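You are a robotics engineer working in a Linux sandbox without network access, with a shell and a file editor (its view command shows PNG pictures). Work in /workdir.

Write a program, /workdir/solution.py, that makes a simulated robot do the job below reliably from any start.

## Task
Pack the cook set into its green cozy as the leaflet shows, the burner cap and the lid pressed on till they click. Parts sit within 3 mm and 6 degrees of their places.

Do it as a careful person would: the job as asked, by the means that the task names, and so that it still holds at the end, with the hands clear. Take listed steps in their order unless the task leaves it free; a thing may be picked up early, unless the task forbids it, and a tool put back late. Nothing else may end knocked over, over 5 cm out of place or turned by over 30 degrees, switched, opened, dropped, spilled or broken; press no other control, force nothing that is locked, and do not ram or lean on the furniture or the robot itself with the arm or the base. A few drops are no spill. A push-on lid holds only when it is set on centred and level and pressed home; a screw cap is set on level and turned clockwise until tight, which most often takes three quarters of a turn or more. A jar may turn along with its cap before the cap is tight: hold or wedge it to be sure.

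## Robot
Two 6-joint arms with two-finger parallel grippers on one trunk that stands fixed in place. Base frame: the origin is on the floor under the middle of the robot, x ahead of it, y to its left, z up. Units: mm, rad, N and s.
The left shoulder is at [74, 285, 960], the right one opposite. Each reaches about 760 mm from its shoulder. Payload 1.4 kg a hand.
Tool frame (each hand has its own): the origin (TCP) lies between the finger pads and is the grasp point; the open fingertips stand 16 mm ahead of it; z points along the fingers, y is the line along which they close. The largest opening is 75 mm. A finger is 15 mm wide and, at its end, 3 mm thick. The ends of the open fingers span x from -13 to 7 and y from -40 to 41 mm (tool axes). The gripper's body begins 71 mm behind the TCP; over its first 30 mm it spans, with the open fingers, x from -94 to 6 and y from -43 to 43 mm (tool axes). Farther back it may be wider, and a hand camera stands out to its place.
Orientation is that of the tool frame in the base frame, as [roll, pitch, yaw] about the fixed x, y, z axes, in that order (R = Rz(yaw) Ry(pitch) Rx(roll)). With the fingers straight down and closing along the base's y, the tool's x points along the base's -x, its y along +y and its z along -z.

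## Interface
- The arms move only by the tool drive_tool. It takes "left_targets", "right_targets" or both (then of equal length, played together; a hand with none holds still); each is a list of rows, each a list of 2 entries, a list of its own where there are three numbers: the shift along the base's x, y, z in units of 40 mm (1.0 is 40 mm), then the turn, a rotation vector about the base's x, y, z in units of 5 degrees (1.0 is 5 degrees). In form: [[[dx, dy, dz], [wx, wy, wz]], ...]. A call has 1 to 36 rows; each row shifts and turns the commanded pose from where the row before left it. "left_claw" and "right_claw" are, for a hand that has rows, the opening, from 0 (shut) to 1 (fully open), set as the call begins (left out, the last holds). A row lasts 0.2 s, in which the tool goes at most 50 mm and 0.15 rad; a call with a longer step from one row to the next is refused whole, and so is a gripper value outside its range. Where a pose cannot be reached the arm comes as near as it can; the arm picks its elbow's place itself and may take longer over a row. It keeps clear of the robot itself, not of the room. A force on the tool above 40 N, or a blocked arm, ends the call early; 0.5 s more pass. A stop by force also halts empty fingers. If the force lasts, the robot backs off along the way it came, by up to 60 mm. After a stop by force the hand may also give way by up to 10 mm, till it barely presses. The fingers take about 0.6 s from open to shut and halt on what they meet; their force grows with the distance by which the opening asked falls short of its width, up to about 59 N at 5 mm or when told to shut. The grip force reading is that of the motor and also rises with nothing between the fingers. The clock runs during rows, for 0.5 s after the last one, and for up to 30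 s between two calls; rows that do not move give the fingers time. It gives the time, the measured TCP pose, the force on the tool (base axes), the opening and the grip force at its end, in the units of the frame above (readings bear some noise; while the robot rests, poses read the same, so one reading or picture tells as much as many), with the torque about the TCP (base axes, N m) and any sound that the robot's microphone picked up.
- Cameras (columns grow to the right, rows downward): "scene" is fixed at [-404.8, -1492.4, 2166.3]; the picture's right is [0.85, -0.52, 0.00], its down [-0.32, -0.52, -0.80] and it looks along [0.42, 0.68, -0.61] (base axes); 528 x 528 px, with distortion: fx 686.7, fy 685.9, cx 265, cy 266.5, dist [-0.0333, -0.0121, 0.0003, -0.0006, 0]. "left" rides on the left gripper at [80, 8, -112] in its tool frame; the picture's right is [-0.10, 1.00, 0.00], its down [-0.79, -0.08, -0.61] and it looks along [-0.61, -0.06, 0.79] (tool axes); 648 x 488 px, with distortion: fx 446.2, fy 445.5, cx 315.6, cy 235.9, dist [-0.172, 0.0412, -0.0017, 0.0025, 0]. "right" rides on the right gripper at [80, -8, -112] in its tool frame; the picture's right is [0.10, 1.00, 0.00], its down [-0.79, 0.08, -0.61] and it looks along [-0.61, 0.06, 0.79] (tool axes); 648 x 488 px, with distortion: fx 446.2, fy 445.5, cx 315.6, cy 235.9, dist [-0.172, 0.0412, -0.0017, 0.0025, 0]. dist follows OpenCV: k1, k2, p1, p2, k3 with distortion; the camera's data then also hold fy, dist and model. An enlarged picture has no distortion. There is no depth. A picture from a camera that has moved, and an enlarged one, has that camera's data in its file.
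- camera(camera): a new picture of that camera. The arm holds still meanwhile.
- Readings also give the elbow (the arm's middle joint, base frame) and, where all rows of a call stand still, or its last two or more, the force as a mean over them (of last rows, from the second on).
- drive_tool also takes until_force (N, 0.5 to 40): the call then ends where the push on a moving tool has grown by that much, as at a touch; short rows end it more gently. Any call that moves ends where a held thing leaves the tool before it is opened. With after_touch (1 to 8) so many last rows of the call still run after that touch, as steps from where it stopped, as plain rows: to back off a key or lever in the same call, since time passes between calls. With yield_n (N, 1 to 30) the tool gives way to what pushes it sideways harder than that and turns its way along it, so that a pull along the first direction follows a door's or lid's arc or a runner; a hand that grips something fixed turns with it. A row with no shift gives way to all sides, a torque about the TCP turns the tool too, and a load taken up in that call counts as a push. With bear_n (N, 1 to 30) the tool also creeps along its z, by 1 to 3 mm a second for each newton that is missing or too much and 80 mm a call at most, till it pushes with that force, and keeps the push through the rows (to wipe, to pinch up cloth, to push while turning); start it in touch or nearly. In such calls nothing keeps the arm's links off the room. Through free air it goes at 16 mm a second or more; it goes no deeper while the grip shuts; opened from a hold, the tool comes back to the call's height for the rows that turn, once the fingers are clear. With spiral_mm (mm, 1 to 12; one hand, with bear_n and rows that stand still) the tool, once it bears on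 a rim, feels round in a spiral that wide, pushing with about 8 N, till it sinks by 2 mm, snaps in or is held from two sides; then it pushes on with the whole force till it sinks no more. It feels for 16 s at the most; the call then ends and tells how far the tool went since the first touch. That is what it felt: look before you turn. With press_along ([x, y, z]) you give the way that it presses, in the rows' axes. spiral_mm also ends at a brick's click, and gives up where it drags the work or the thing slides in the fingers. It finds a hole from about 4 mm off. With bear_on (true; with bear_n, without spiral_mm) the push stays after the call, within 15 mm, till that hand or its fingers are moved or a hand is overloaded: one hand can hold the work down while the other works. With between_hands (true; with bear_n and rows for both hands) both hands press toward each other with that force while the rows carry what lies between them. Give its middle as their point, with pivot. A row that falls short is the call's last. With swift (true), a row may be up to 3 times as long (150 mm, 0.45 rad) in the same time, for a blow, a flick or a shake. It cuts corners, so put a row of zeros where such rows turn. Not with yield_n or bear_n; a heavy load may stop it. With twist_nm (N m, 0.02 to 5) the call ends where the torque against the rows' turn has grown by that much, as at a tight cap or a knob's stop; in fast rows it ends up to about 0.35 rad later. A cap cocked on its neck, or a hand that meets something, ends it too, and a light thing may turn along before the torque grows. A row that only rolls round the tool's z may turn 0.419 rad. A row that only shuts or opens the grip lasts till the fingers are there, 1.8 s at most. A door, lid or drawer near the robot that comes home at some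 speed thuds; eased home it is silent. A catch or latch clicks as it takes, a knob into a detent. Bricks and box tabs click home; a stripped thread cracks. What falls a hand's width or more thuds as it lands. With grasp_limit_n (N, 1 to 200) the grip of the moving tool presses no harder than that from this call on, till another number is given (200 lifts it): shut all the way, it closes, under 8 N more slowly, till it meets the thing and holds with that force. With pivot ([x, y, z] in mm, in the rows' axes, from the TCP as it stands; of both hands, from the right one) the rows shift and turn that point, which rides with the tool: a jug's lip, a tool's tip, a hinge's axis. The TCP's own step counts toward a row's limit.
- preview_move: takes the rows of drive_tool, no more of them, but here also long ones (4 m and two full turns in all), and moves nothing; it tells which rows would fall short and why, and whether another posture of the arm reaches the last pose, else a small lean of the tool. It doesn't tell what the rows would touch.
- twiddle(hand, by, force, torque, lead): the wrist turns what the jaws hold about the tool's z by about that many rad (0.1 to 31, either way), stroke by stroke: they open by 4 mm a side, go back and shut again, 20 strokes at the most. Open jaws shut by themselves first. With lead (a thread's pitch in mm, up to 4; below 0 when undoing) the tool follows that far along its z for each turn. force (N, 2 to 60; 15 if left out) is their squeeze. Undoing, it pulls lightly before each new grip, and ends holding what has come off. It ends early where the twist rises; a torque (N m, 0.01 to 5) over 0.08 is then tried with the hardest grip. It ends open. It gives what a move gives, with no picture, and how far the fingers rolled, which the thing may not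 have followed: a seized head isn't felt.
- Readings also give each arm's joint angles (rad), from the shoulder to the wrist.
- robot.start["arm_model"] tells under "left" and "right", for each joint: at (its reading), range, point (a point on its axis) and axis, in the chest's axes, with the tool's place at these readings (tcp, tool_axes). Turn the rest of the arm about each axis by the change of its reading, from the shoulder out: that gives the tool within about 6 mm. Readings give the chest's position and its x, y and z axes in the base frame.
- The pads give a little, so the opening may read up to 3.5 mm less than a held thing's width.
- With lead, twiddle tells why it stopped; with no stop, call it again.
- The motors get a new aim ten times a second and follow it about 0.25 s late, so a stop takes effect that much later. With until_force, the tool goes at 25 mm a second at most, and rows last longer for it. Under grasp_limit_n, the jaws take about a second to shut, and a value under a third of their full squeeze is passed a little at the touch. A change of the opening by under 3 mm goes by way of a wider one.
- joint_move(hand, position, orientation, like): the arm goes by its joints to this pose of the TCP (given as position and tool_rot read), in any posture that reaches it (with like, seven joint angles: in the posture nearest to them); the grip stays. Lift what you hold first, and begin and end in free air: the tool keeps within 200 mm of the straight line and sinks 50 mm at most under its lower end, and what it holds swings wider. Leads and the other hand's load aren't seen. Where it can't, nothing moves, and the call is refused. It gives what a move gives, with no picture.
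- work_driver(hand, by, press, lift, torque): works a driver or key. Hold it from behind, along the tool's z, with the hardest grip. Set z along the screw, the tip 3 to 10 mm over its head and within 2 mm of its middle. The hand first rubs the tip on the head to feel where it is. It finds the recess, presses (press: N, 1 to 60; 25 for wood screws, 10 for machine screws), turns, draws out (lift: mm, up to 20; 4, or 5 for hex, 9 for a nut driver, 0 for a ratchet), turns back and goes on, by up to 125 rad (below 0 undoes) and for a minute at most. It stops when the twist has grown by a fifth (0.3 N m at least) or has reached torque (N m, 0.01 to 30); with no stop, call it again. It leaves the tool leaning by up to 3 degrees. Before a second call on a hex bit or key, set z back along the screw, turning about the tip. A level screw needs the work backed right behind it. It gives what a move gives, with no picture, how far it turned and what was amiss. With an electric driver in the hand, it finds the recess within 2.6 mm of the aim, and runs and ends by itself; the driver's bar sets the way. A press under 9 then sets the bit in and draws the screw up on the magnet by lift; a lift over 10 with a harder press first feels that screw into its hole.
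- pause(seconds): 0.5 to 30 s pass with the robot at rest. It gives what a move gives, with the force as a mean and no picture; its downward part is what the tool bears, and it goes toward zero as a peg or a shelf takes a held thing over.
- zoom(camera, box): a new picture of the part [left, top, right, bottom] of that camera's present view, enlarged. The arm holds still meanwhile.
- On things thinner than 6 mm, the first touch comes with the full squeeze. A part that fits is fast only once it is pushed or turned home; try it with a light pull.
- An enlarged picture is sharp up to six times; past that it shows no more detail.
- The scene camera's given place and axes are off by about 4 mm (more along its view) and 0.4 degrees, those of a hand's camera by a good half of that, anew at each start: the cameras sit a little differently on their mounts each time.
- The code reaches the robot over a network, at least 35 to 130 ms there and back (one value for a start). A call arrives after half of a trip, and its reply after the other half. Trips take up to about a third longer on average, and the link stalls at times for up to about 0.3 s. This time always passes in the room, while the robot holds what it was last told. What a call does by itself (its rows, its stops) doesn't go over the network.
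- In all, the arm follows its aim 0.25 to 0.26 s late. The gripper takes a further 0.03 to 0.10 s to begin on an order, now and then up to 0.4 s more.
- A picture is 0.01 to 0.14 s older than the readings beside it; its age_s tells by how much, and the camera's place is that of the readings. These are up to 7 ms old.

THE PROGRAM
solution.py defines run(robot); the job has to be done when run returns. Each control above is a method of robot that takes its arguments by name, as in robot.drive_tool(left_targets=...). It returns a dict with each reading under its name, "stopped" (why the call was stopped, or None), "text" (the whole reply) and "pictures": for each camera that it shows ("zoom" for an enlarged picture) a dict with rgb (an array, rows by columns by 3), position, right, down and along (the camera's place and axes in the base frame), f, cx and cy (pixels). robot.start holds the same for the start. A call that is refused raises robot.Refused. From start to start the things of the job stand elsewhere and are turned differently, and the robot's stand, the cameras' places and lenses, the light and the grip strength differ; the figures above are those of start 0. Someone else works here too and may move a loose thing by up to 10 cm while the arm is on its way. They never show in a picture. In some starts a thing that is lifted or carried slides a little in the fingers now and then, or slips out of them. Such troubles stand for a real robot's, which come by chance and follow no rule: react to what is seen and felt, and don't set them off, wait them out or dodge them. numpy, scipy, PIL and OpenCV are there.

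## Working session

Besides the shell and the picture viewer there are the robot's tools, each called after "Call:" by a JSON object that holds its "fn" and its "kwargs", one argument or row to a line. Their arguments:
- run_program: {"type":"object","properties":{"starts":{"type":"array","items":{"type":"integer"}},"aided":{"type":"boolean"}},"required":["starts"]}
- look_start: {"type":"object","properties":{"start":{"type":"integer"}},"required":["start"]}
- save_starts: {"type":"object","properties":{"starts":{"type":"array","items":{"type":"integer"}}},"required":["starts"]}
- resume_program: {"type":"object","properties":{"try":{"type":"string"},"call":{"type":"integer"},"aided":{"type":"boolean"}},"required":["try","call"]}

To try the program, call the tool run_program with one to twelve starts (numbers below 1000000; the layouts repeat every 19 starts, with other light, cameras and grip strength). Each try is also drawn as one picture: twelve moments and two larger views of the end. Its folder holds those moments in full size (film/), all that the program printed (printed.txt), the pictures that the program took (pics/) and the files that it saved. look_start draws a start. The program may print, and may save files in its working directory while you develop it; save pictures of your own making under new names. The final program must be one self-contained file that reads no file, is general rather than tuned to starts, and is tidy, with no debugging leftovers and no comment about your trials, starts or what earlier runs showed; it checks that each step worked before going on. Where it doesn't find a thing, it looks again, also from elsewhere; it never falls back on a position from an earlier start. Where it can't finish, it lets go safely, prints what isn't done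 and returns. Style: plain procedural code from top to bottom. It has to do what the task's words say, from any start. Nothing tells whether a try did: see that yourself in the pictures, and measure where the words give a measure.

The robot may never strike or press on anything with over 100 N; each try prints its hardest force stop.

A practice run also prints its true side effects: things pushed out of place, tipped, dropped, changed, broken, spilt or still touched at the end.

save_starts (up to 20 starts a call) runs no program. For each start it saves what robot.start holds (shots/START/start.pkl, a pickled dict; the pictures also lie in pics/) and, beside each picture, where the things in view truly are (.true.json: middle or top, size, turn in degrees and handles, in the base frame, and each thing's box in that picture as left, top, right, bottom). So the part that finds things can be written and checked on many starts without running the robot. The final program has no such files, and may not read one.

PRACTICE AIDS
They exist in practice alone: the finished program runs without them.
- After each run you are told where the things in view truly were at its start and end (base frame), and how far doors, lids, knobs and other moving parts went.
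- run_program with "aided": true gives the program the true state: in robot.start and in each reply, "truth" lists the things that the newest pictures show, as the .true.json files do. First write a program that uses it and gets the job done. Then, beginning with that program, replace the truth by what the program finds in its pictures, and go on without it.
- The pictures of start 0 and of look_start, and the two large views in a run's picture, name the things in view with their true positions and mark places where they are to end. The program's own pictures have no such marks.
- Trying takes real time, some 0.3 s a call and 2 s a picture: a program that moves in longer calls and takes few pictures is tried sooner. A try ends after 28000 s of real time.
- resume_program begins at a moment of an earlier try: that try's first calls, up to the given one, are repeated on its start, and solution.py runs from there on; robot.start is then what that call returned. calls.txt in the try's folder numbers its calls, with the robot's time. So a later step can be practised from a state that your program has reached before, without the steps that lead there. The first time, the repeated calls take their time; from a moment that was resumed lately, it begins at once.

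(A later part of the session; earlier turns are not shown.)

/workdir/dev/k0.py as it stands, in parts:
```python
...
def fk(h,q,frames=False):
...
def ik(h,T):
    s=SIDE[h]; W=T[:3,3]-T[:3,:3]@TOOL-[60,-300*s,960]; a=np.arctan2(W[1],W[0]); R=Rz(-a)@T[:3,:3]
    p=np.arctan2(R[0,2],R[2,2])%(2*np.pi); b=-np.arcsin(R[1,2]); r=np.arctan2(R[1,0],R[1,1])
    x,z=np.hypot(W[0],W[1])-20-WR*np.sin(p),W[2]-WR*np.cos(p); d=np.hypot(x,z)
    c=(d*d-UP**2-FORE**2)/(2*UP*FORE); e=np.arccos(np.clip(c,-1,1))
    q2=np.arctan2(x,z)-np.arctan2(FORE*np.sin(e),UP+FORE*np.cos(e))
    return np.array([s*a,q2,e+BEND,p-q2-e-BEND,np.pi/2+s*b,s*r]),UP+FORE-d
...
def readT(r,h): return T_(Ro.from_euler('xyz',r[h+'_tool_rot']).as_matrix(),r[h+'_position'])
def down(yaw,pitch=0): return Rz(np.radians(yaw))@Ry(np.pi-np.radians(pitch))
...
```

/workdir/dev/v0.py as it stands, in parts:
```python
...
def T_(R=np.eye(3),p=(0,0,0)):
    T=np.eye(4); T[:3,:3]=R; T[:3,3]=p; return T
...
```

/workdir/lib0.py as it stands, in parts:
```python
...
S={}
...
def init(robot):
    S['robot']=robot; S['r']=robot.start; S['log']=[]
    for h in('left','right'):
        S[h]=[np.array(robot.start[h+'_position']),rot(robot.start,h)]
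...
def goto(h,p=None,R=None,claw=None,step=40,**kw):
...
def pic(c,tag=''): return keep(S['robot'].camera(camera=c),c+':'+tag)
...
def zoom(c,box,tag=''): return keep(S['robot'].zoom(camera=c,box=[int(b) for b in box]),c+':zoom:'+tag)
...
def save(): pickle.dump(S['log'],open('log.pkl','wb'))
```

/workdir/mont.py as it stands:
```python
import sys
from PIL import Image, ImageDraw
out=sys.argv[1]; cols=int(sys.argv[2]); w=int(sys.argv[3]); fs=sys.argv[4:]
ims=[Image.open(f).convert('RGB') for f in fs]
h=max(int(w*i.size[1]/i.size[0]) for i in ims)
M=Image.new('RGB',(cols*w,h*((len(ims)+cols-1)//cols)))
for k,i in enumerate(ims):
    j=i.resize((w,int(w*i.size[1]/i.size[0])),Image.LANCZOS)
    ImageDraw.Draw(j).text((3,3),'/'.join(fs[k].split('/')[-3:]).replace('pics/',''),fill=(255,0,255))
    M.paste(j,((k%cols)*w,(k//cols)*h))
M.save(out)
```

```bash
cd /workdir && cat > tab2.py <<'E'
import json,glob,pickle
for s in range(0,19):
    d={}
    for c in ['scene','left','right']:
        for t in json.load(open(f'shots/{s}/pics/000_{c}.true.json'))['things']:
            d[t['name']]=t
    o=[]
    for n in sorted(d):
        t=d[n]
        if 'towel' in n: continue
        c=t.get('centre')
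        o.append('%s(%d,%d,%d%s%s)'%(n.split()[-1][:5],*[round(x) for x in c],(' y%d'%t['yaw'] if n.split()[-1] in('caddy','leaflet') or t.get('tilt',0)>30 else ''),(' t%d'%t['tilt'] if t.get('tilt',0)>1 else '')))
    print(s,' '.join(o))
E
python3 tab2.py; cat shots/0/pics/000_right.true.json | head -c 900; cat solution.py; cat runs/007_start1/calls.txt | head -20
```

```text
0 cap(747,-238,747) measu(453,-325,770) burne(531,-277,768) board(529,30,744) cozy(554,30,767) caddy(411,-207,775 y88) flask(414,47,774) pot(474,205,782) lid(565,413,761 t8) case(354,-107,751 y-90 t90)
1 cap(414,-263,756) measu(677,-198,761) burne(413,-340,768) board(379,30,744) leafl(668,114,873 y-85) cozy(404,30,767) caddy(311,-141,775 y10) flask(292,-15,774) pot(324,205,782) lid(405,394,761) case(244,-268,774)
2 cap(542,-94,756) measu(349,-223,770) burne(364,42,768) board(479,80,744) cozy(504,80,767) caddy(421,-86,775 y10) flask(660,-176,765 y125 t61) pot(399,297,782) lid(608,421,760 t6) case(361,-272,774)
3 cap(377,45,756) measu(301,-73,761) burne(550,-135,768) board(479,30,744) cozy(504,30,767) caddy(434,-150,775 y-90) flask(451,-279,774) pot(377,255,782) lid(629,384,758 t5) case(660,-230,751 y-97 t90)
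4 cap(295,80,756) measu(488,-217,770) burne(460,14,768) board(429,130,744) leafl(700,120,873 y-93) cozy(454,130,767) caddy(330,-61,775 y78) flask(537,-89,774) pot(333,342,782) lid(528,448,761) case(559,90,774)
5 cap(507,-313,756) measu(299,-276,753 y-79 t91) burne(645,-228,764 t17) board(479,30,744) cozy(504,30,767) caddy(354,-340,775 y90) flask(588,-312,774) pot(368,202,782) lid(602,352,761) case(370,-17,774)
6 cap(569,-394,747) measu(363,-310,770) burne(551,-223,768) board(429,30,744) cozy(454,30,767) caddy(383,-173,775 y-26) flask(258,-171,765) pot(374,205,782) lid(494,387,761) case(465,-313,774)
7 cap(565,-303,755 t24) measu(345,29,753 y88 t90) burne(458,-287,768) board(529,80,744) cozy(554,80,767) caddy(484,-100,775 y-90) flask(629,-207,774) pot(474,255,782) lid(659,430,759 t6) case(559,-203,774)
8 cap(308,-271,751 t12) measu(441,-368,770) burne(372,-68,768) board(479,-20,744) cozy(504,-20,767) caddy(492,-207,775 y-81) flask(370,-155,774) pot(357,161,782) lid(506,367,761 t7) case(598,-285,774)
9 cap(262,-290,752 t13) measu(324,-445,770) burne(516,-469,764 t15) board(429,-70,744) cozy(454,-70,767) caddy(407,-251,775 y-19) flask(368,-373,774) pot(374,105,782) lid(473,291,761) case(548,-328,774)
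10 cap(366,-257,756) measu(377,92,770) burne(599,-153,768) board(479,80,744) cozy(504,80,767) caddy(369,-104,775 y104) flask(581,-266,774) pot(431,398,782) lid(645,409,759 t6) case(494,-275,774)
11 cap(569,-346,756) measu(536,-207,770) burne(522,121,768) board(429,-20,744) cozy(454,-20,767) caddy(384,-200,775 y-90) flask(485,-457,756 y175 t90) pot(331,192,782) lid(577,294,761) case(435,-428,751 y-170 t90)
12 cap(520,-279,756) measu(330,-279,770) burne(519,-50,768) board(429,80,744) leafl(721,56,873 y-93) cozy(454,80,767) caddy(380,-136,775 y97) flask(415,-276,774) pot(330,255,782) lid(535,423,761 t5) case(534,-111,774)
13 cap(494,-148,756) measu(308,-26,770) burne(441,-365,764 t17) board(429,30,744) cozy(454,30,767) caddy(384,-150,775 y-90) flask(509,-279,774) pot(374,205,782) lid(493,401,761) case(266,-83,765)
14 cap(288,-326,756) measu(359,-347,770) burne(505,134,768) board(429,-20,744) leafl(720,-48,873 y-94) cozy(454,-20,767) caddy(384,-200,775 y-90) flask(354,-454,756 y-1 t90) pot(374,155,782) lid(550,335,759 t6) case(516,-367,774)
15 cap(514,-242,756) measu(425,-337,770) burne(593,-347,768) board(479,-20,744) cozy(504,-20,767) caddy(370,-188,775 y-98) flask(612,-176,774) pot(374,228,782) lid(574,300,761) case(444,-383,774)
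16 cap(545,-319,756) measu(299,-153,761) burne(460,-232,768) board(479,-70,744) cozy(504,-70,767) caddy(501,-472,773 y-89 t6) flask(331,-411,774) pot(424,105,782) lid(497,277,761) case(394,-298,774)
17 cap(275,-167,755 t22) measu(340,-153,770) burne(516,-176,768) board(429,130,744) cozy(454,130,767) caddy(334,-34,775 y85) flask(327,91,774) pot(361,293,782) lid(437,493,761) case(434,-295,765)
18 cap(441,-267,752 t14) measu(389,12,770) burne(587,276,768) board(529,130,744) cozy(554,130,767) caddy(645,-206,775 y21) flask(500,-241,774) pot(404,336,782) lid(687,462,759 t6) case(342,-183,751 y84 t90)
{"time_s": 0.0, "things": [{"name": "wide camp pot", "centre": [474.0, 205.0, 782.0], "size": [140.0, 140.0, 66.0], "yaw": -90.0, "tilt": 0, "foot_top_z": [749.0, 815.0], "box": [633, 207, 673, 320]}, {"name": "orange caddy", "centre": [411.0, -207.0, 775.0], "size": [131.0, 131.0, 52.0], "yaw": 88.0, "tilt": 0, "foot_top_z": [749.0, 801.0], "box": [281, 96, 425, 225]}, {"name": "brass spirit burner", "centre": [531.0, -277.0, 768.0], "size": [44.0, 44.0, 38.0], "yaw": -41.0, "tilt": 0, "foot_top_z": [749.0, 787.0], "box": [251, 246, 295, 299]}, {"name": "small fuel flask", "centre": [414.0, 47.0, 774.0], "size": [32.0, 32.0, 51.0], "yaw": 64.0, "tilt": 0, "foot_top_z": [749.0, 800.0], "box": [583, 173, 634, 223]}, {"name": "blue fuel measure", "centre": [453.0, -325.0, 770.0], "size": [26.0, 26.0, 42.0], "yaw": 58.0, "tilt": 0, "foot_top_z": [749.0, 791.0], "box": [204, 185, 239, 232]},import sys,io,contextlib; sys.path[:0]=['/workdir','/workdir/dev']
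import lib0; from lib0 import init,goto,pic,zoom_at,truth,save,S
from k0 import *
def run(robot):
  with open('log.txt','w') as f, contextlib.redirect_stdout(f):
    init(robot); tr=truth(robot.start); sc=robot.start['pictures']['scene']; c=np.array(tr[NAME['cozy']]['centre'])
    goto('left',[250,420,960],down(30))
    h='right'
    # web onto the cozy's near rim, seen from the side by the scene camera
    for dx in(18,36):
        P=np.array([c[0]-77-dx,c[1],830]); goto(h,P,down(0),0); goto(h)
        for k in range(16):
            z=(800 if dx==18 else 786)-2*k; r=goto(h,[P[0],P[1],z]); r=goto(h)
            if r['right_position'][2]-z>9: break
        zoom_at('scene',sc,[c[0]-77,c[1],790],45); pic(h); goto(h,P)
    # push the cozy from the side
    P=np.array([c[0]-30,c[1]-100,830]); goto(h,P); goto(h,P-[0,0,50])
    for k in range(10): goto(h,P+[0,20+3*k,-50])
    goto(h,P-[0,0,50]); goto(h,P); pic(h); print(S['log'][-1]['truth'])
    # dither
    rng=np.random.default_rng(0)
    for k in range(6):
        p=np.array([420,-150,880])+rng.uniform(-50,50,3); goto(h,p,down(0))
        amp=[0,6,-5,4,-3,2,-1,0.5,0]; d=np.array([.6,.6,.8])
        r=robot.drive_tool(right_targets=[[list(d*(b-a)/40),[0,0,0]] for a,b in zip(amp,amp[1:])]); print('  dither',(np.array(r['right_position'])-p).round(1))
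    save()
1 2.4 s drive_tool
2 4.8 s drive_tool
3 5.7 s drive_tool
4 6.5 s drive_tool
5 7.3 s drive_tool
6 8.1 s drive_tool
7 9.0 s drive_tool
8 9.8 s drive_tool
9 10.6 s drive_tool
10 11.4 s drive_tool
11 12.3 s drive_tool
12 13.1 s drive_tool
13 13.9 s drive_tool
14 14.8 s drive_tool
15 15.6 s drive_tool
16 16.4 s drive_tool
17 17.2 s drive_tool
18 18.1 s drive_tool
19 18.9 s drive_tool
20 19.7 s drive_tool
```

View /workdir/start0/pics/000_scene.png

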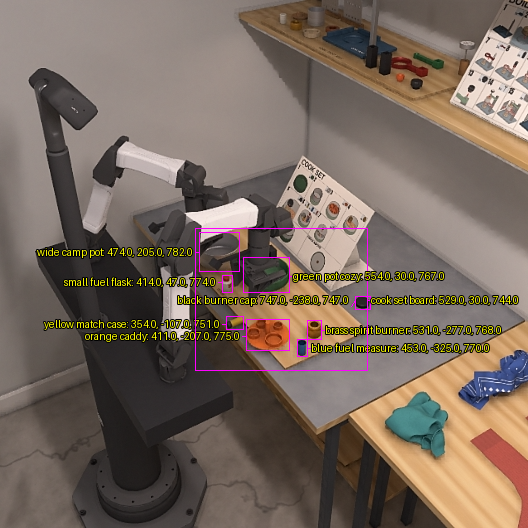

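```bash
cd /workdir && ls runs/006_start4/pics | head -60; cat dev/c3.py
```

```text
000_left.json
000_left.png
000_right.json
000_right.png
000_scene.json
000_scene.png
003_right.json
003_right.png
004_zoom.json
004_zoom.png
007_right.json
007_right.png
008_zoom.json
008_zoom.png
010_right.json
010_right.png
011_zoom.json
011_zoom.png
013_right.json
013_right.png
014_zoom.json
014_zoom.png
017_right.json
017_right.png
018_zoom.json
018_zoom.png
020_right.json
020_right.png
021_zoom.json
021_zoom.png
023_right.json
023_right.png
024_zoom.json
024_zoom.png
027_right.json
027_right.png
028_zoom.json
028_zoom.png
030_right.json
030_right.png
031_zoom.json
031_zoom.png
033_right.json
033_right.png
034_zoom.json
034_zoom.png
037_right.json
037_right.png
038_zoom.json
038_zoom.png
040_right.json
040_right.png
041_zoom.json
041_zoom.png
043_right.json
043_right.png
044_zoom.json
044_zoom.png
047_right.json
047_right.png
from k0 import *
from scipy.optimize import least_squares
import os
D=pickle.load(open('D.pkl','rb'))
if 'T2' not in D[0]:
    for d in D: d['T2'],d['s2']=fit(d['pz'],M[d['n']],d['Tz'],(2,1.5,1,1,1),lookup(d['mz']))
    pickle.dump(D,open('D.pkl','wb'))
MASS=[(1,1.47,(0,0,130)),(2,0.98,(0,0,130)),(3,0.47,(0,0,50)),(4,0.4,(0,0,10)),(5,0.7,(5,0,70))]
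def gravity(h,q):
    T,F=fk(h,q,True); s=SIDE[h]; ax=[s*F[0][:3,2],F[1][:3,1],F[2][:3,1],F[3][:3,1],s*F[4][:3,0],s*F[5][:3,2]]; tau=np.zeros(6)
    for k,m,c in MASS:
        for j in range(k+1): tau[j]+=ax[j]@np.cross(app(F[k],np.array(c,float))-F[j][:3,3],[0,0,-9.81e-3*m])
    return tau
np.set_printoptions(linewidth=200,suppress=True,precision=2)
if __name__=='__main__':
  for run in('006_start4','006_start12','006_start6'):
    for h in SIDE:
        O=[d for d in D if d['run']==run and d['h']==h and d['s2']>0.45 and not d['t']['tilt'] and not(d['n']=='flask' and run=='006_start4')]
        for d in O: d['q']=ik(h,campose(d['pz'])@inv(mount(h)))[0]; d['tau']=gravity(h,d['q'])
        def res(x,show=False):
            out=[]
            for d in O:
                q=d['q']+np.radians(x[:6]+x[6:12]*d['tau']+x[18:24]*np.tanh(d['tau']/0.05))
                C=fk(h,q)@mount(h)@T_(rv(np.radians(x[15:18])),x[12:15]); W=C@d['T2']
                big=d['n'] in('cozy','caddy','pot','lid')
                yaw=np.degrees(np.arctan2(*(W[:3,:3]@d['W'][:3,:3].T)[[1,0],0])) if d['n']=='caddy' else 0
                e=np.r_[W[:3,3]-d['W'][:3,3],np.degrees(W[:2,2]),yaw]
                if show: print('   %-8s'%d['n'],e,d['tau'])
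                out+=list(e/[1,1,1,.3,.3,.5]*(1 if big else .5))
            return np.r_[out,x/pri]
        for name,pri in(('none',np.full(24,1e-4)),('offs',np.r_[[3]*6,[1e-4]*6,[2.5]*3,[.3]*3,[1e-4]*6]),('sag',np.r_[[3]*6,1e-4,.3,.3,1,1,1,[2.5]*3,[.3]*3,[1e-4]*6]),('sag+lash',np.r_[[3]*6,1e-4,.3,.3,1,1,1,[2.5]*3,[.3]*3,1e-4,1e-4,1e-4,1,1,1])):
            r=least_squares(res,np.zeros(24)); e=r.fun[:-24].reshape(-1,6)
            print(run,h,name,len(O),'rms',np.sqrt((e**2).mean(0))*[1,1,1,.3,.3,.5], '' if name=='none' else f'off {r.x[:6]} sag {r.x[7:12]} mnt {r.x[12:18]} lash {r.x[21:]}')
        if run=='006_start12': res(r.x,True)
```

```bash
cd /workdir && python3 mont.py m.png 4 480 runs/006_start4/pics/{003_right,004_zoom,010_right,011_zoom,020_right,021_zoom,030_right,031_zoom,040_right,041_zoom}.png $(ls runs/006_start4/pics/*left.png | tail -6)
```

```text
(no output)
```

View /workdir/m.png

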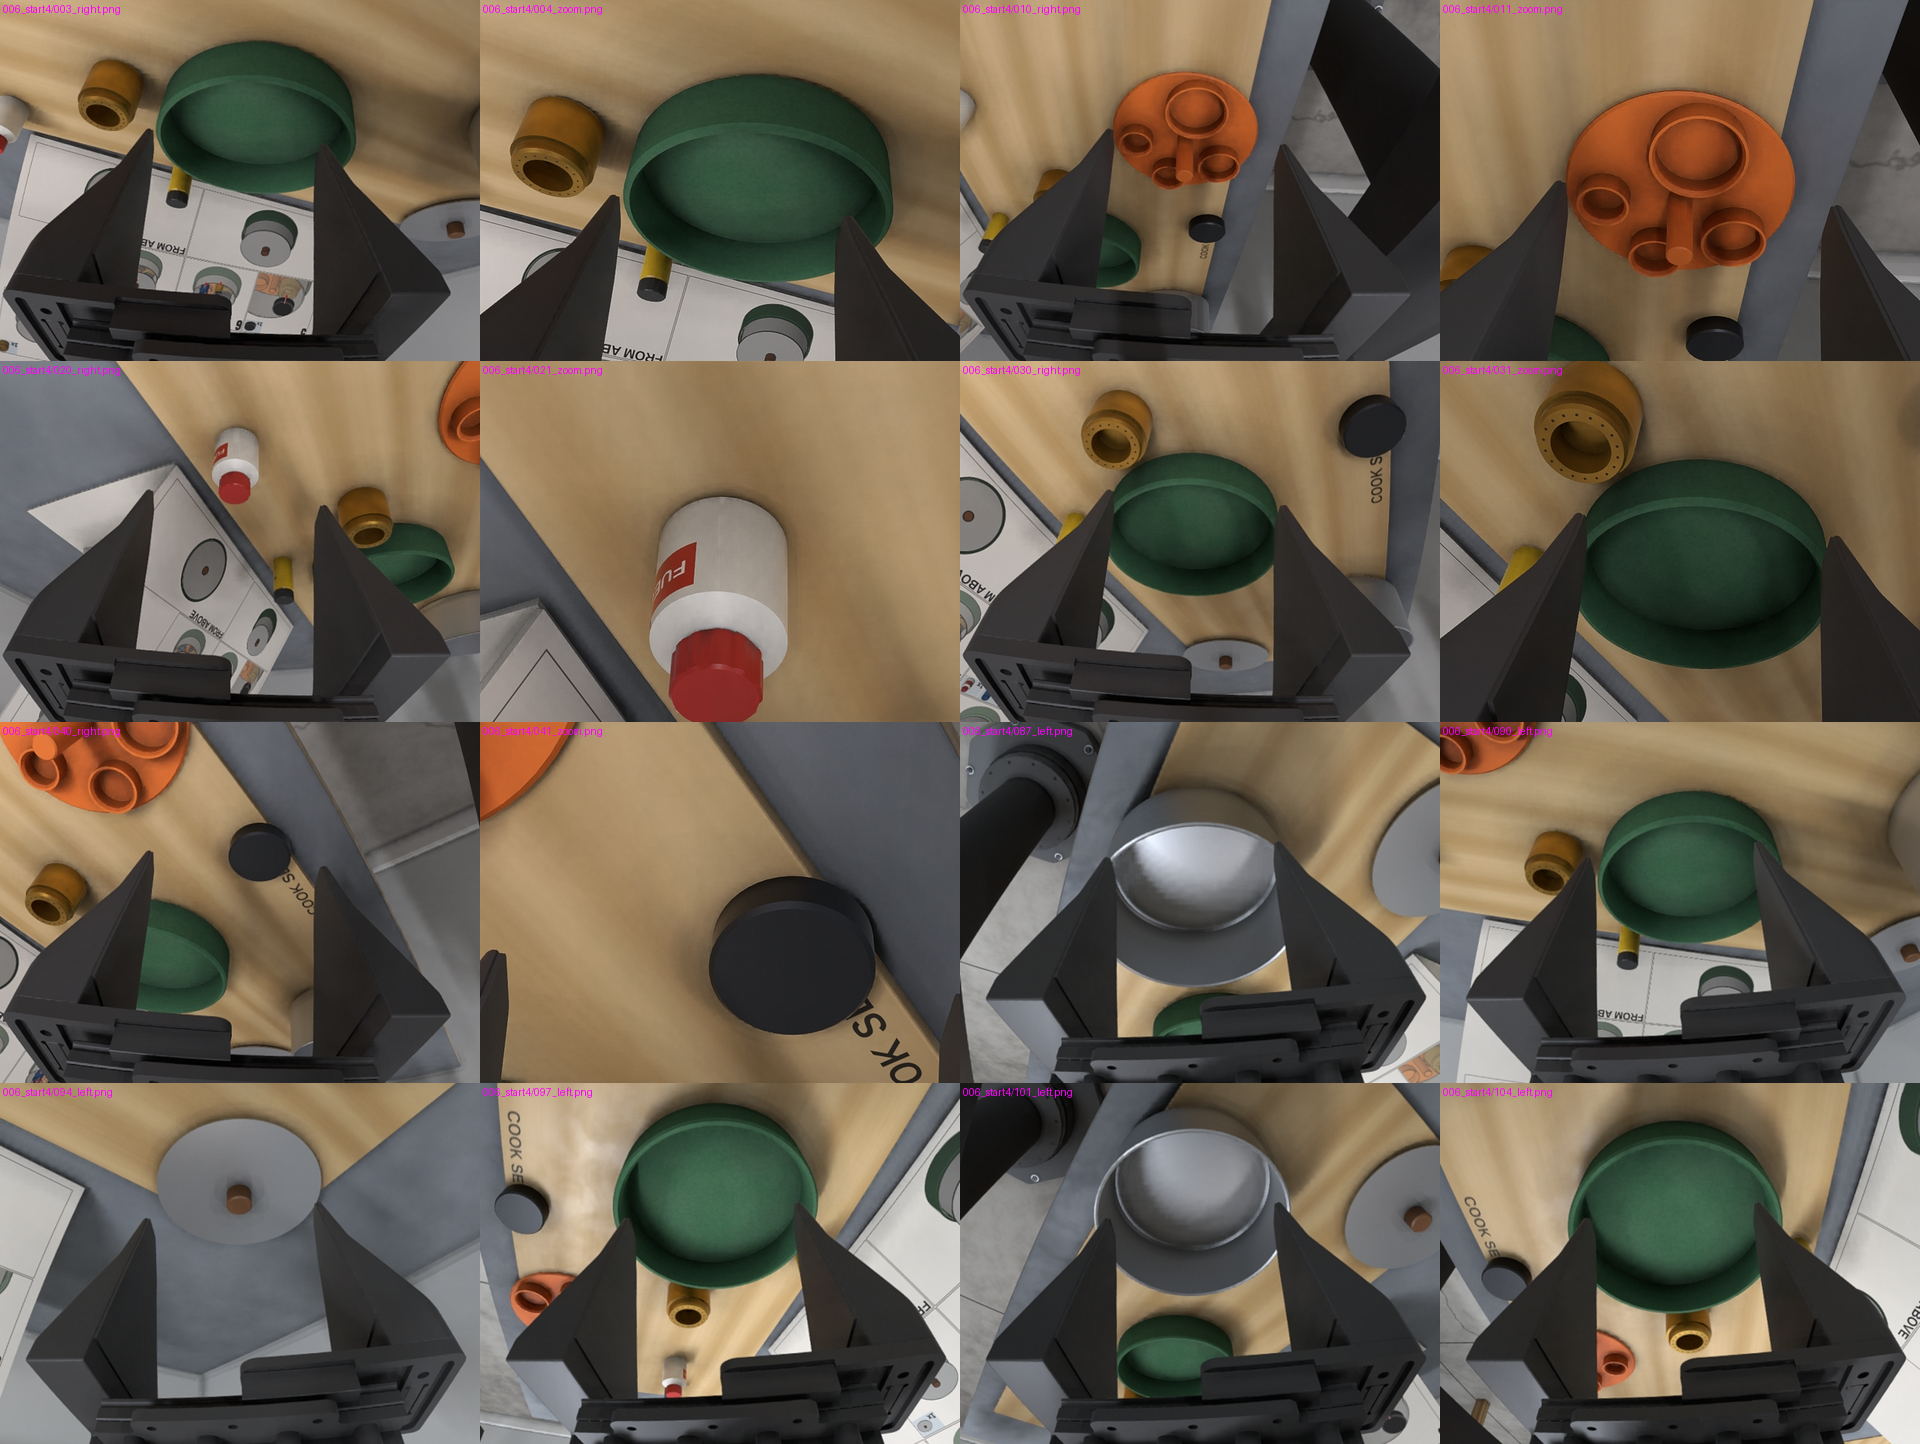

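```bash
cd /workdir && cat > solution.py <<'E'
import sys,io,contextlib; sys.path[:0]=['/workdir','/workdir/dev']
import lib0; from lib0 import init,goto,pic,zoom_at,truth,save,S
from k0 import *
def run(robot):
  with open('log.txt','w') as f, contextlib.redirect_stdout(f):
    init(robot); L=[]
    goto('left',[250,420,960],down(30))
    h='right'; rng=np.random.default_rng(0)
    for P,R in(([520,-150,880],down(30,25)),([380,-250,860],down(0,0))):
        goto(h,P,R,1); r=goto(h); q0=ik(h,T_(R,P))[0]; qc=q0.copy()
        for k in range(40):
            qn=qc+rng.uniform(-1,1,6)*[.012,.012,.015,.03,.03,.04]-0.2*(qc-q0)
            A,B=fk(h,qc),fk(h,qn); row=[list((B-A)[:3,3]/80),list(np.degrees(Ro.from_matrix(B[:3,:3]@A[:3,:3].T).as_rotvec())/10)]
            r=robot.drive_tool(right_targets=[row,row,[[0,0,0],[0,0,0]]]); qc=qn
            e=[qc,ik(h,readT(r,h))[0],np.array(r['right_ft_force'])]
            if k%4==0: r=robot.pause(seconds=1.5); e.append(ik(h,readT(r,h))[0])
            L.append(e)
        S[h]=[B[:3,3],B[:3,:3]]
    pickle.dump(L,open('fr.pkl','wb'))
    goto(h,[400,-200,900],down(0,0))
    for w in(1,.5,0):
        goto(h,claw=w); goto(h); pic(h); lib0.zoom(h,[150,110,490,366])
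    save()
E
```

```text
(no output)
```

Call:
{"fn": "run_program", "kwargs": {
  "starts": [2,4]
}}

```text
start 2: the program ran to its end; ended at 152 s after 118 calls; force stops 0; side effects: none; picture: runs/008_start2/film.png
truly, at the start (base frame, mm): wide camp pot middle [399.0, 297.0, 782.0], turned -46.0 degrees; orange caddy middle [421.0, -86.0, 775.0], turned 10.0 degrees; brass spirit burner middle [364.0, 42.0, 768.0], turned -59.0 degrees; small fuel flask middle [660.0, -176.0, 765.0], turned 125.0 degrees; blue fuel measure middle [349.0, -223.0, 770.0], turned 108.0 degrees; yellow match case middle [361.0, -272.0, 774.0], turned -51.0 degrees; black burner cap middle [542.0, -94.0, 756.0], turned 167.0 degrees; wide camp pot lid middle [608.0, 421.0, 760.0], turned 103.0 degrees; cook set board middle [479.0, 80.0, 744.0], turned -90.0 degrees; green pot cozy middle [504.0, 80.0, 767.0], turned -90.0 degrees
truly, at the end (base frame, mm): wide camp pot middle [399.0, 297.0, 782.0], turned -46.0 degrees; orange caddy middle [421.0, -86.0, 775.0], turned 10.0 degrees; brass spirit burner middle [364.0, 42.0, 768.0], turned -59.0 degrees; small fuel flask middle [660.0, -176.0, 765.0], turned 125.0 degrees; blue fuel measure middle [349.0, -223.0, 770.0], turned 108.0 degrees; yellow match case middle [361.0, -272.0, 774.0], turned -51.0 degrees; black burner cap middle [542.0, -94.0, 756.0], turned 167.0 degrees; wide camp pot lid middle [608.0, 421.0, 760.0], turned 103.0 degrees; cook set board middle [479.0, 80.0, 744.0], turned -90.0 degrees; green pot cozy middle [504.0, 80.0, 767.0], turned -90.0 degrees; cook set leaflet middle [772.0, -7.0, 873.0], turned -91.0 degrees

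start 4: the program ran to its end; ended at 153 s after 118 calls; force stops 0; side effects: none; picture: runs/008_start4/film.png
truly, at the start (base frame, mm): wide camp pot middle [333.0, 342.0, 782.0], turned -99.0 degrees; orange caddy middle [330.0, -61.0, 775.0], turned 78.0 degrees; brass spirit burner middle [460.0, 14.0, 768.0], turned -177.0 degrees; small fuel flask middle [537.0, -89.0, 774.0], turned 68.0 degrees; blue fuel measure middle [488.0, -217.0, 770.0], turned -147.0 degrees; yellow match case middle [559.0, 90.0, 774.0], turned 101.0 degrees; black burner cap middle [295.0, 80.0, 756.0], turned 134.0 degrees; wide camp pot lid middle [528.0, 448.0, 761.0], turned 74.0 degrees; green pot cozy middle [454.0, 130.0, 767.0], turned -90.0 degrees; cook set board middle [429.0, 130.0, 744.0], turned -90.0 degrees; cook set leaflet middle [700.0, 120.0, 873.0], turned -93.0 degrees
truly, at the end (base frame, mm): wide camp pot middle [333.0, 342.0, 782.0], turned -99.0 degrees; orange caddy middle [330.0, -61.0, 775.0], turned 78.0 degrees; brass spirit burner middle [460.0, 14.0, 768.0], turned -177.0 degrees; small fuel flask middle [537.0, -89.0, 774.0], turned 68.0 degrees; blue fuel measure middle [488.0, -217.0, 770.0], turned -147.0 degrees; yellow match case middle [559.0, 90.0, 774.0], turned 101.0 degrees; black burner cap middle [295.0, 80.0, 756.0], turned 134.0 degrees; wide camp pot lid middle [528.0, 448.0, 761.0], turned 74.0 degrees; green pot cozy middle [454.0, 130.0, 767.0], turned -90.0 degrees; cook set board middle [429.0, 130.0, 744.0], turned -90.0 degrees; cook set leaflet middle [700.0, 120.0, 873.0], turned -93.0 degrees
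```

```bash
cd /workdir && cat > dev/f1.py <<'E'
import pickle,numpy as np
import matplotlib; matplotlib.use('Agg'); import matplotlib.pyplot as plt
fig,ax=plt.subplots(2,6,figsize=(18,6))
for i,s in enumerate((2,4)):
    L=pickle.load(open(f'/workdir/runs/008_start{s}/fr.pkl','rb'))
    for j in range(6):
        for seg,c in((range(1,40),'b'),(range(41,80),'r')):
            x=[(L[k][0][j]-(L[k-1][3] if len(L[k-1])>3 else L[k-1][1])[j])*1e3 for k in seg]; y=[(L[k][0][j]-L[k][1][j])*1e3 for k in seg]
            ax[i,j].plot(x,y,c+'.')
            for k,xx,yy in zip(seg,x,y):
                if len(L[k])>3: ax[i,j].plot([xx,xx],[yy,(L[k][0][j]-L[k][3][j])*1e3],c+'-')
        ax[i,j].grid()
plt.tight_layout(); plt.savefig('/workdir/m.png',dpi=80)
E
python3 dev/f1.py; python3 mont.py m2.png 3 520 $(ls runs/008_start2/pics/*zoom.png) $(ls runs/008_start4/pics/*zoom.png)
```

```text
Traceback (most recent call last):
  File "/workdir/dev/f1.py", line 2, in <module>
    import matplotlib; matplotlib.use('Agg'); import matplotlib.pyplot as plt
    ^^^^^^^^^^^^^^^^^
ModuleNotFoundError: No module named 'matplotlib'
```

View /workdir/m.png

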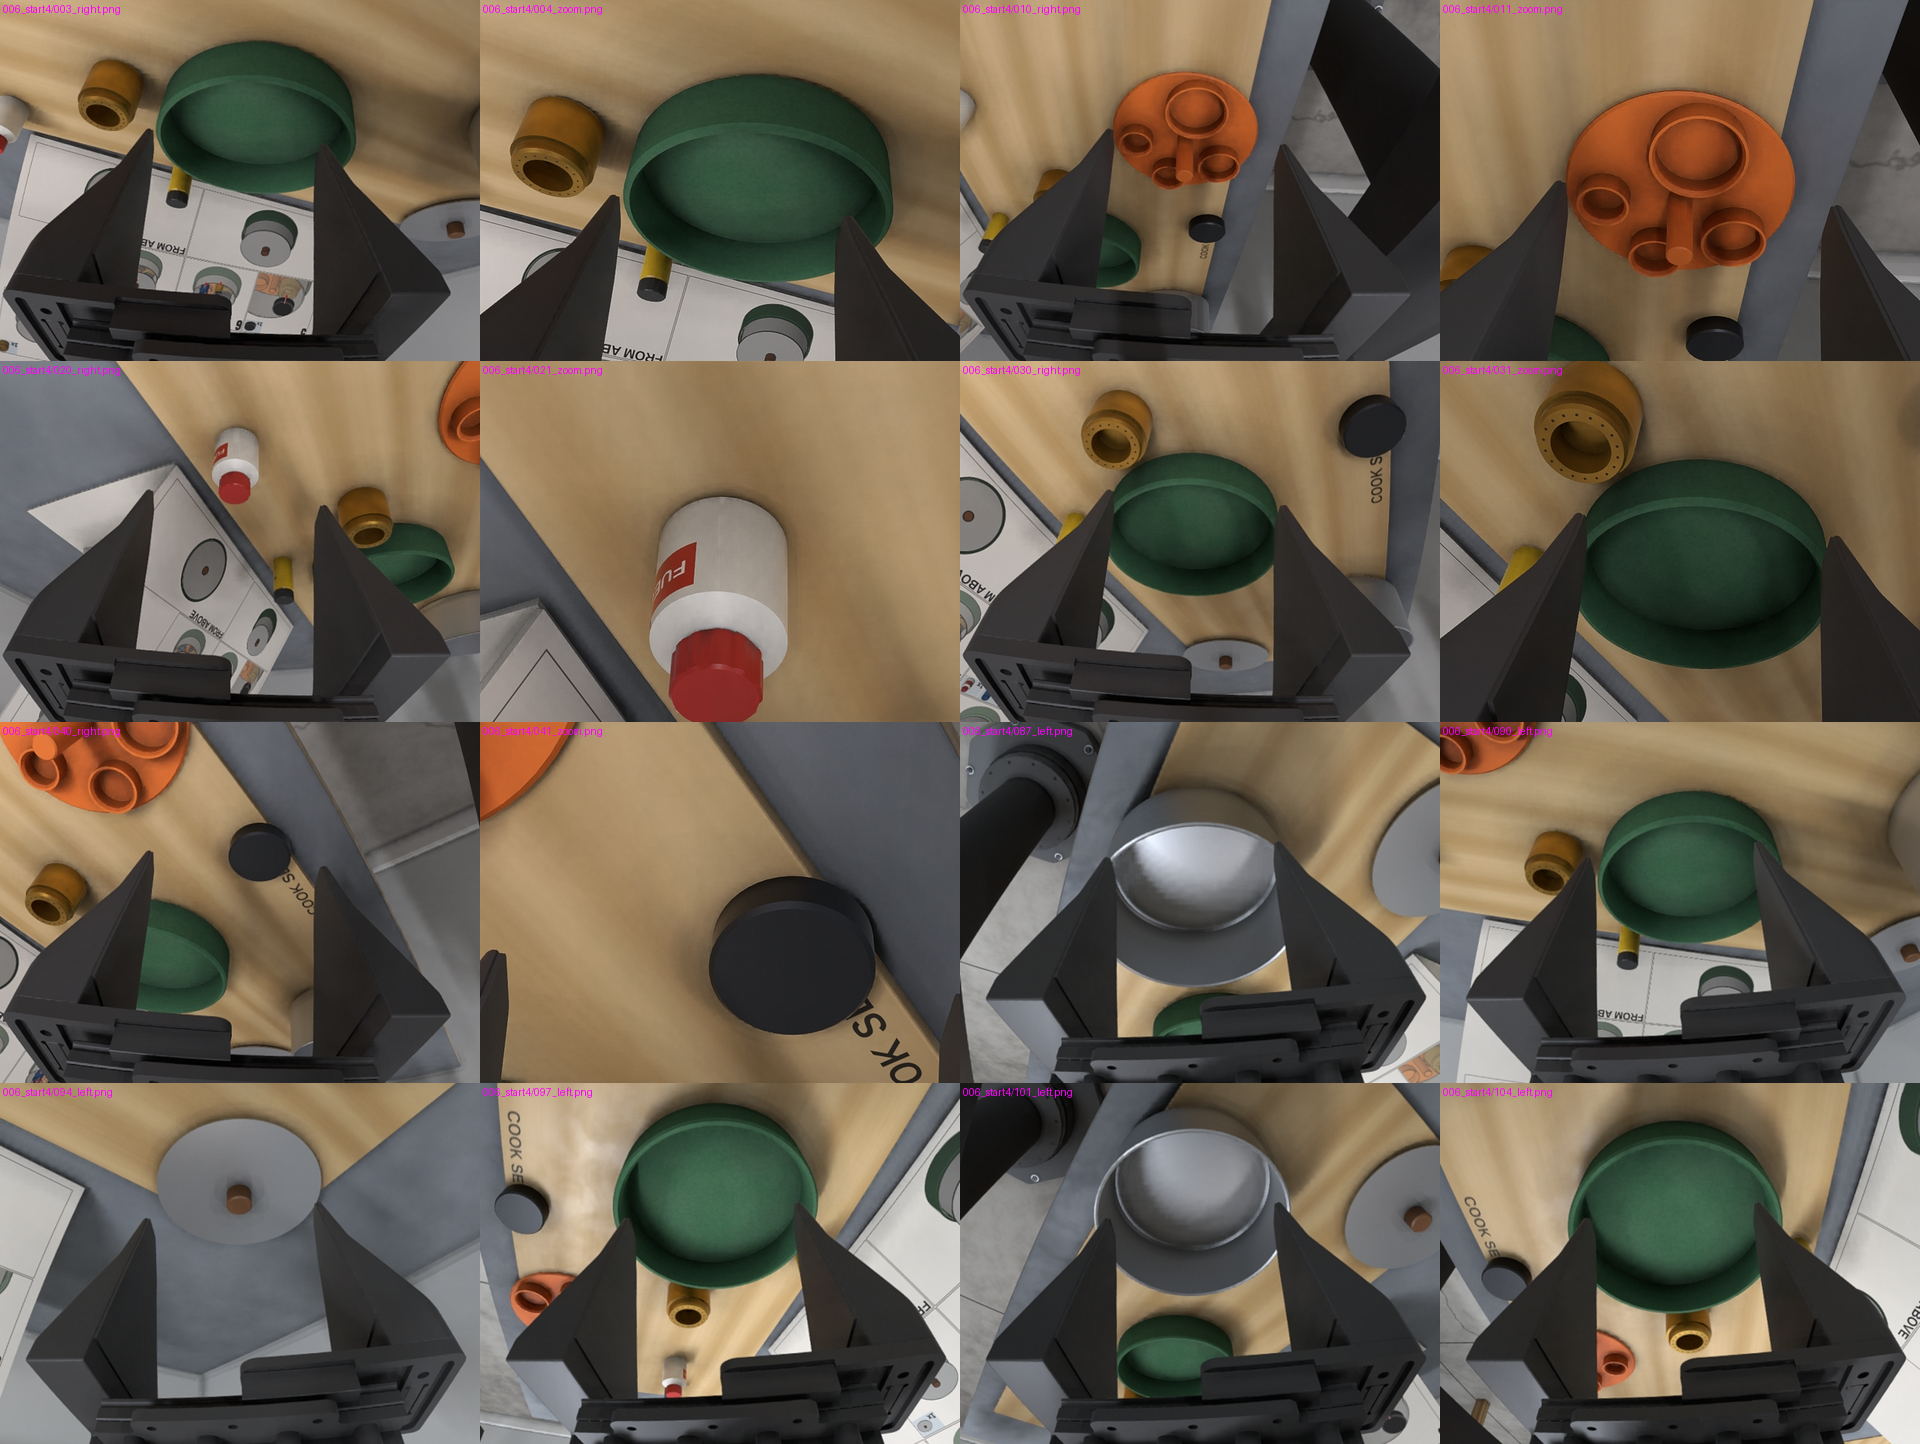

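View /workdir/m2.png

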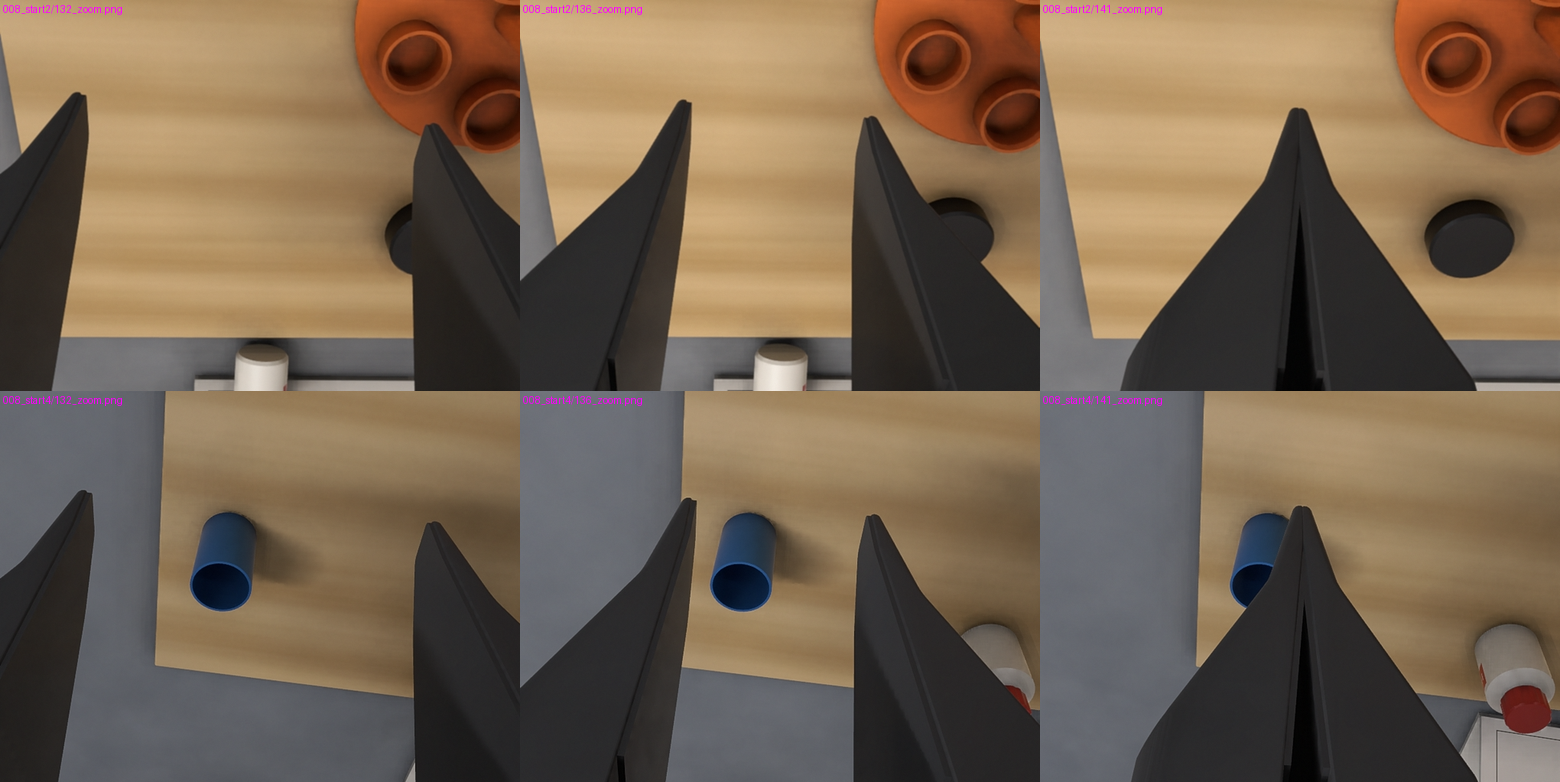

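```bash
cd /workdir && cat > dev/plot.py <<'E'
import numpy as np, cv2
def panel(series,title='',size=260):
    im=np.full((size,size,3),255,np.uint8); A=np.vstack([np.c_[x,y] for x,y,_ in series]); lo,hi=A.min(0),A.max(0); pad=(hi-lo)*.06+1e-9; lo,hi=lo-pad,hi+pad
    f=lambda p:(int((p[0]-lo[0])/(hi[0]-lo[0])*size),int(size-(p[1]-lo[1])/(hi[1]-lo[1])*size))
    cv2.line(im,f([lo[0],0]),f([hi[0],0]),(200,200,200)); cv2.line(im,f([0,lo[1]]),f([0,hi[1]]),(200,200,200))
    for x,y,c in series:
        for p in zip(x,y): cv2.circle(im,f(p),2,c,-1)
    cv2.putText(im,'%s x%.3g..%.3g y%.3g..%.3g'%(title,lo[0],hi[0],lo[1],hi[1]),(2,12),0,.36,(0,0,0),1,cv2.LINE_AA); cv2.rectangle(im,(0,0),(size-1,size-1),(0,0,0))
    return im
E
cat > dev/f1.py <<'E'
import pickle,numpy as np,cv2
from plot import panel
rows=[]
for i,s in enumerate((2,4)):
    L=pickle.load(open(f'/workdir/runs/008_start{s}/fr.pkl','rb')); row=[]
    for j in range(6):
        S=[]
        for seg,c in((range(1,40),(255,0,0)),(range(41,80),(0,0,255))):
            x=np.array([(L[k][0][j]-(L[k-1][3] if len(L[k-1])>3 else L[k-1][1])[j])*1e3 for k in seg]); y=[(L[k][0][j]-L[k][1][j])*1e3 for k in seg]
            S.append((x,y,c)); kk=[n for n,k in enumerate(seg) if len(L[k])>3]; S.append((x[kk],[(L[seg[n]][0][j]-L[seg[n]][3][j])*1e3 for n in kk],(0,200,0)))
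        row.append(panel(S,'j%d'%(j+1)))
    rows.append(np.hstack(row))
cv2.imwrite('/workdir/m.png',np.vstack(rows))
E
cd dev && python3 f1.py
```

```text
(no output)
```

View /workdir/m.png

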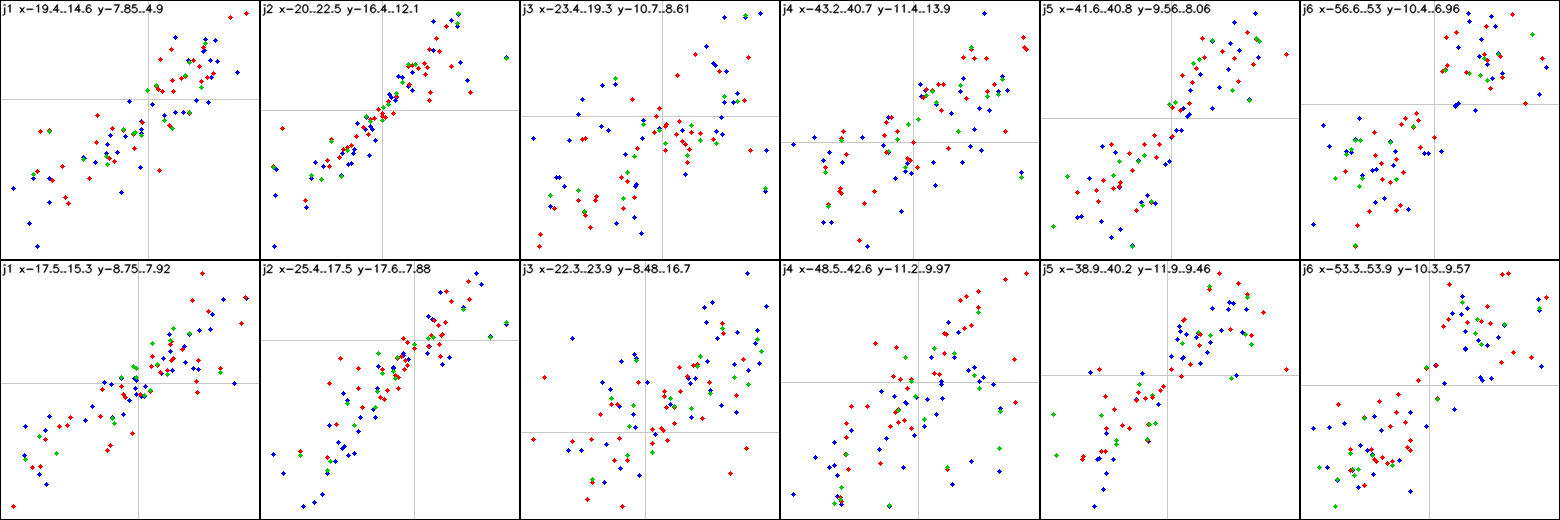

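```bash
cd /workdir
python3 - <<'E'
import pickle,numpy as np
for s in range(19):
    st=pickle.load(open(f'/workdir/shots/{s}/start.pkl','rb'))
    if s==0: print(st.keys()); print({k:v for k,v in st['pictures']['left'].items() if k!='rgb'})
    p=st['pictures']['left']
    print(s,st['chest position'],np.round(st['chest axes'],3).tolist()[0],st['left_position'],st['right_position'],p['f'],p['rgb'].shape)
E
python3 -c "import scipy,cv2,numpy,sys;print(scipy.__version__,cv2.__version__,numpy.__version__,sys.version)"
```

```text
dict_keys(['stopped', 'text', 't', 'left_position', 'left_tool_rot', 'left_ft_force', 'left_moment', 'left_width', 'left_gripper_force', 'left_joint angles', 'left_elbow', 'right_position', 'right_tool_rot', 'right_ft_force', 'right_moment', 'right_width', 'right_gripper_force', 'right_joint angles', 'right_elbow', 'chest position', 'chest axes', 'pictures', 'arm_model'])
{'position': array([ 192.8,   34.1, 1081.9]), 'right': array([ 0.0994,  0.995 , -0.0012]), 'down': array([ 0.7835, -0.0776,  0.6165]), 'along': array([ 0.6133, -0.0623, -0.7874]), 'f': 446.2, 'cx': 315.6, 'cy': 235.9, 'fy': 445.5, 'dist': array([-0.172 ,  0.0412, -0.0017,  0.0025,  0.    ]), 'model': 'radial', 'age_s': 0.121}
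0 [0.0, -0.3, 960.0] [1.0, 0.0, 0.0] [272.6, 24.7, 971.2] [303.9, -252.2, 1004.0] 446.2 (488, 648, 3)
1 [0.0, 0.2, 960.1] [1.0, 0.0, 0.0] [265.0, 70.6, 998.8] [319.2, -286.6, 990.4] 446.2 (488, 648, 3)
2 [-0.0, 0.0, 960.1] [1.0, 0.0, 0.0] [254.2, 97.6, 1013.5] [303.2, -140.8, 970.3] 446.2 (488, 648, 3)
3 [0.1, -0.1, 960.0] [1.0, 0.0, 0.0] [254.2, 99.8, 1024.2] [270.3, -450.0, 998.1] 446.2 (488, 648, 3)
4 [-0.1, -0.2, 959.9] [1.0, 0.0, 0.0] [292.4, 161.7, 1022.4] [266.0, -66.0, 969.8] 446.2 (488, 648, 3)
5 [-0.0, 0.1, 959.9] [1.0, 0.0, 0.0] [262.9, 72.7, 1015.3] [330.0, -216.3, 969.8] 446.2 (488, 648, 3)
6 [0.0, -0.1, 960.1] [1.0, 0.0, 0.0] [273.1, 21.7, 971.4] [204.6, -508.9, 1020.6] 446.2 (488, 648, 3)
7 [-0.2, 0.1, 960.0] [1.0, 0.0, 0.0] [310.1, 126.4, 969.9] [247.6, -482.9, 1005.8] 446.2 (488, 648, 3)
8 [0.0, -0.0, 960.1] [1.0, 0.0, 0.0] [269.5, 48.1, 971.1] [300.6, -255.9, 970.4] 446.2 (488, 648, 3)
9 [0.1, 0.1, 960.0] [1.0, 0.0, 0.0] [274.0, -4.1, 971.3] [268.6, -391.6, 970.2] 446.2 (488, 648, 3)
10 [-0.2, -0.1, 960.0] [1.0, 0.0, 0.0] [306.0, 134.7, 970.1] [319.2, -105.6, 969.8] 446.2 (488, 648, 3)
11 [0.0, -0.0, 960.0] [1.0, 0.0, 0.0] [259.1, 76.9, 1012.7] [244.5, -486.1, 1020.9] 446.2 (488, 648, 3)
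12 [0.0, -0.0, 959.9] [1.0, 0.0, 0.0] [318.2, 99.7, 970.4] [322.1, -227.8, 1014.6] 446.2 (488, 648, 3)
13 [0.0, 0.2, 960.0] [1.0, 0.0, 0.0] [263.8, 70.8, 996.0] [274.9, -189.8, 1016.0] 446.2 (488, 648, 3)
14 [-0.0, -0.1, 960.1] [1.0, 0.0, 0.0] [291.6, 421.0, 1020.5] [339.3, -201.3, 969.9] 446.2 (488, 648, 3)
15 [-0.2, -0.1, 960.1] [1.0, 0.0, 0.0] [273.5, 14.9, 971.3] [311.1, -243.2, 970.2] 446.2 (488, 648, 3)
16 [0.1, -0.1, 960.0] [1.0, 0.0, 0.0] [271.9, 3.8, 971.8] [328.6, -317.5, 970.1] 446.2 (488, 648, 3)
17 [-0.0, 0.1, 959.8] [1.0, 0.0, 0.0] [261.9, 80.7, 997.1] [341.8, -197.9, 969.7] 446.2 (488, 648, 3)
18 [0.0, 0.1, 959.9] [1.0, 0.0, 0.0] [225.0, 499.6, 1009.0] [323.7, -87.1, 969.3] 446.2 (488, 648, 3)
1.16.1 4.12.0 2.3.5 3.13.15 (main, Aug  5 2026, 12:25:43) [GCC 15.3.0]
```

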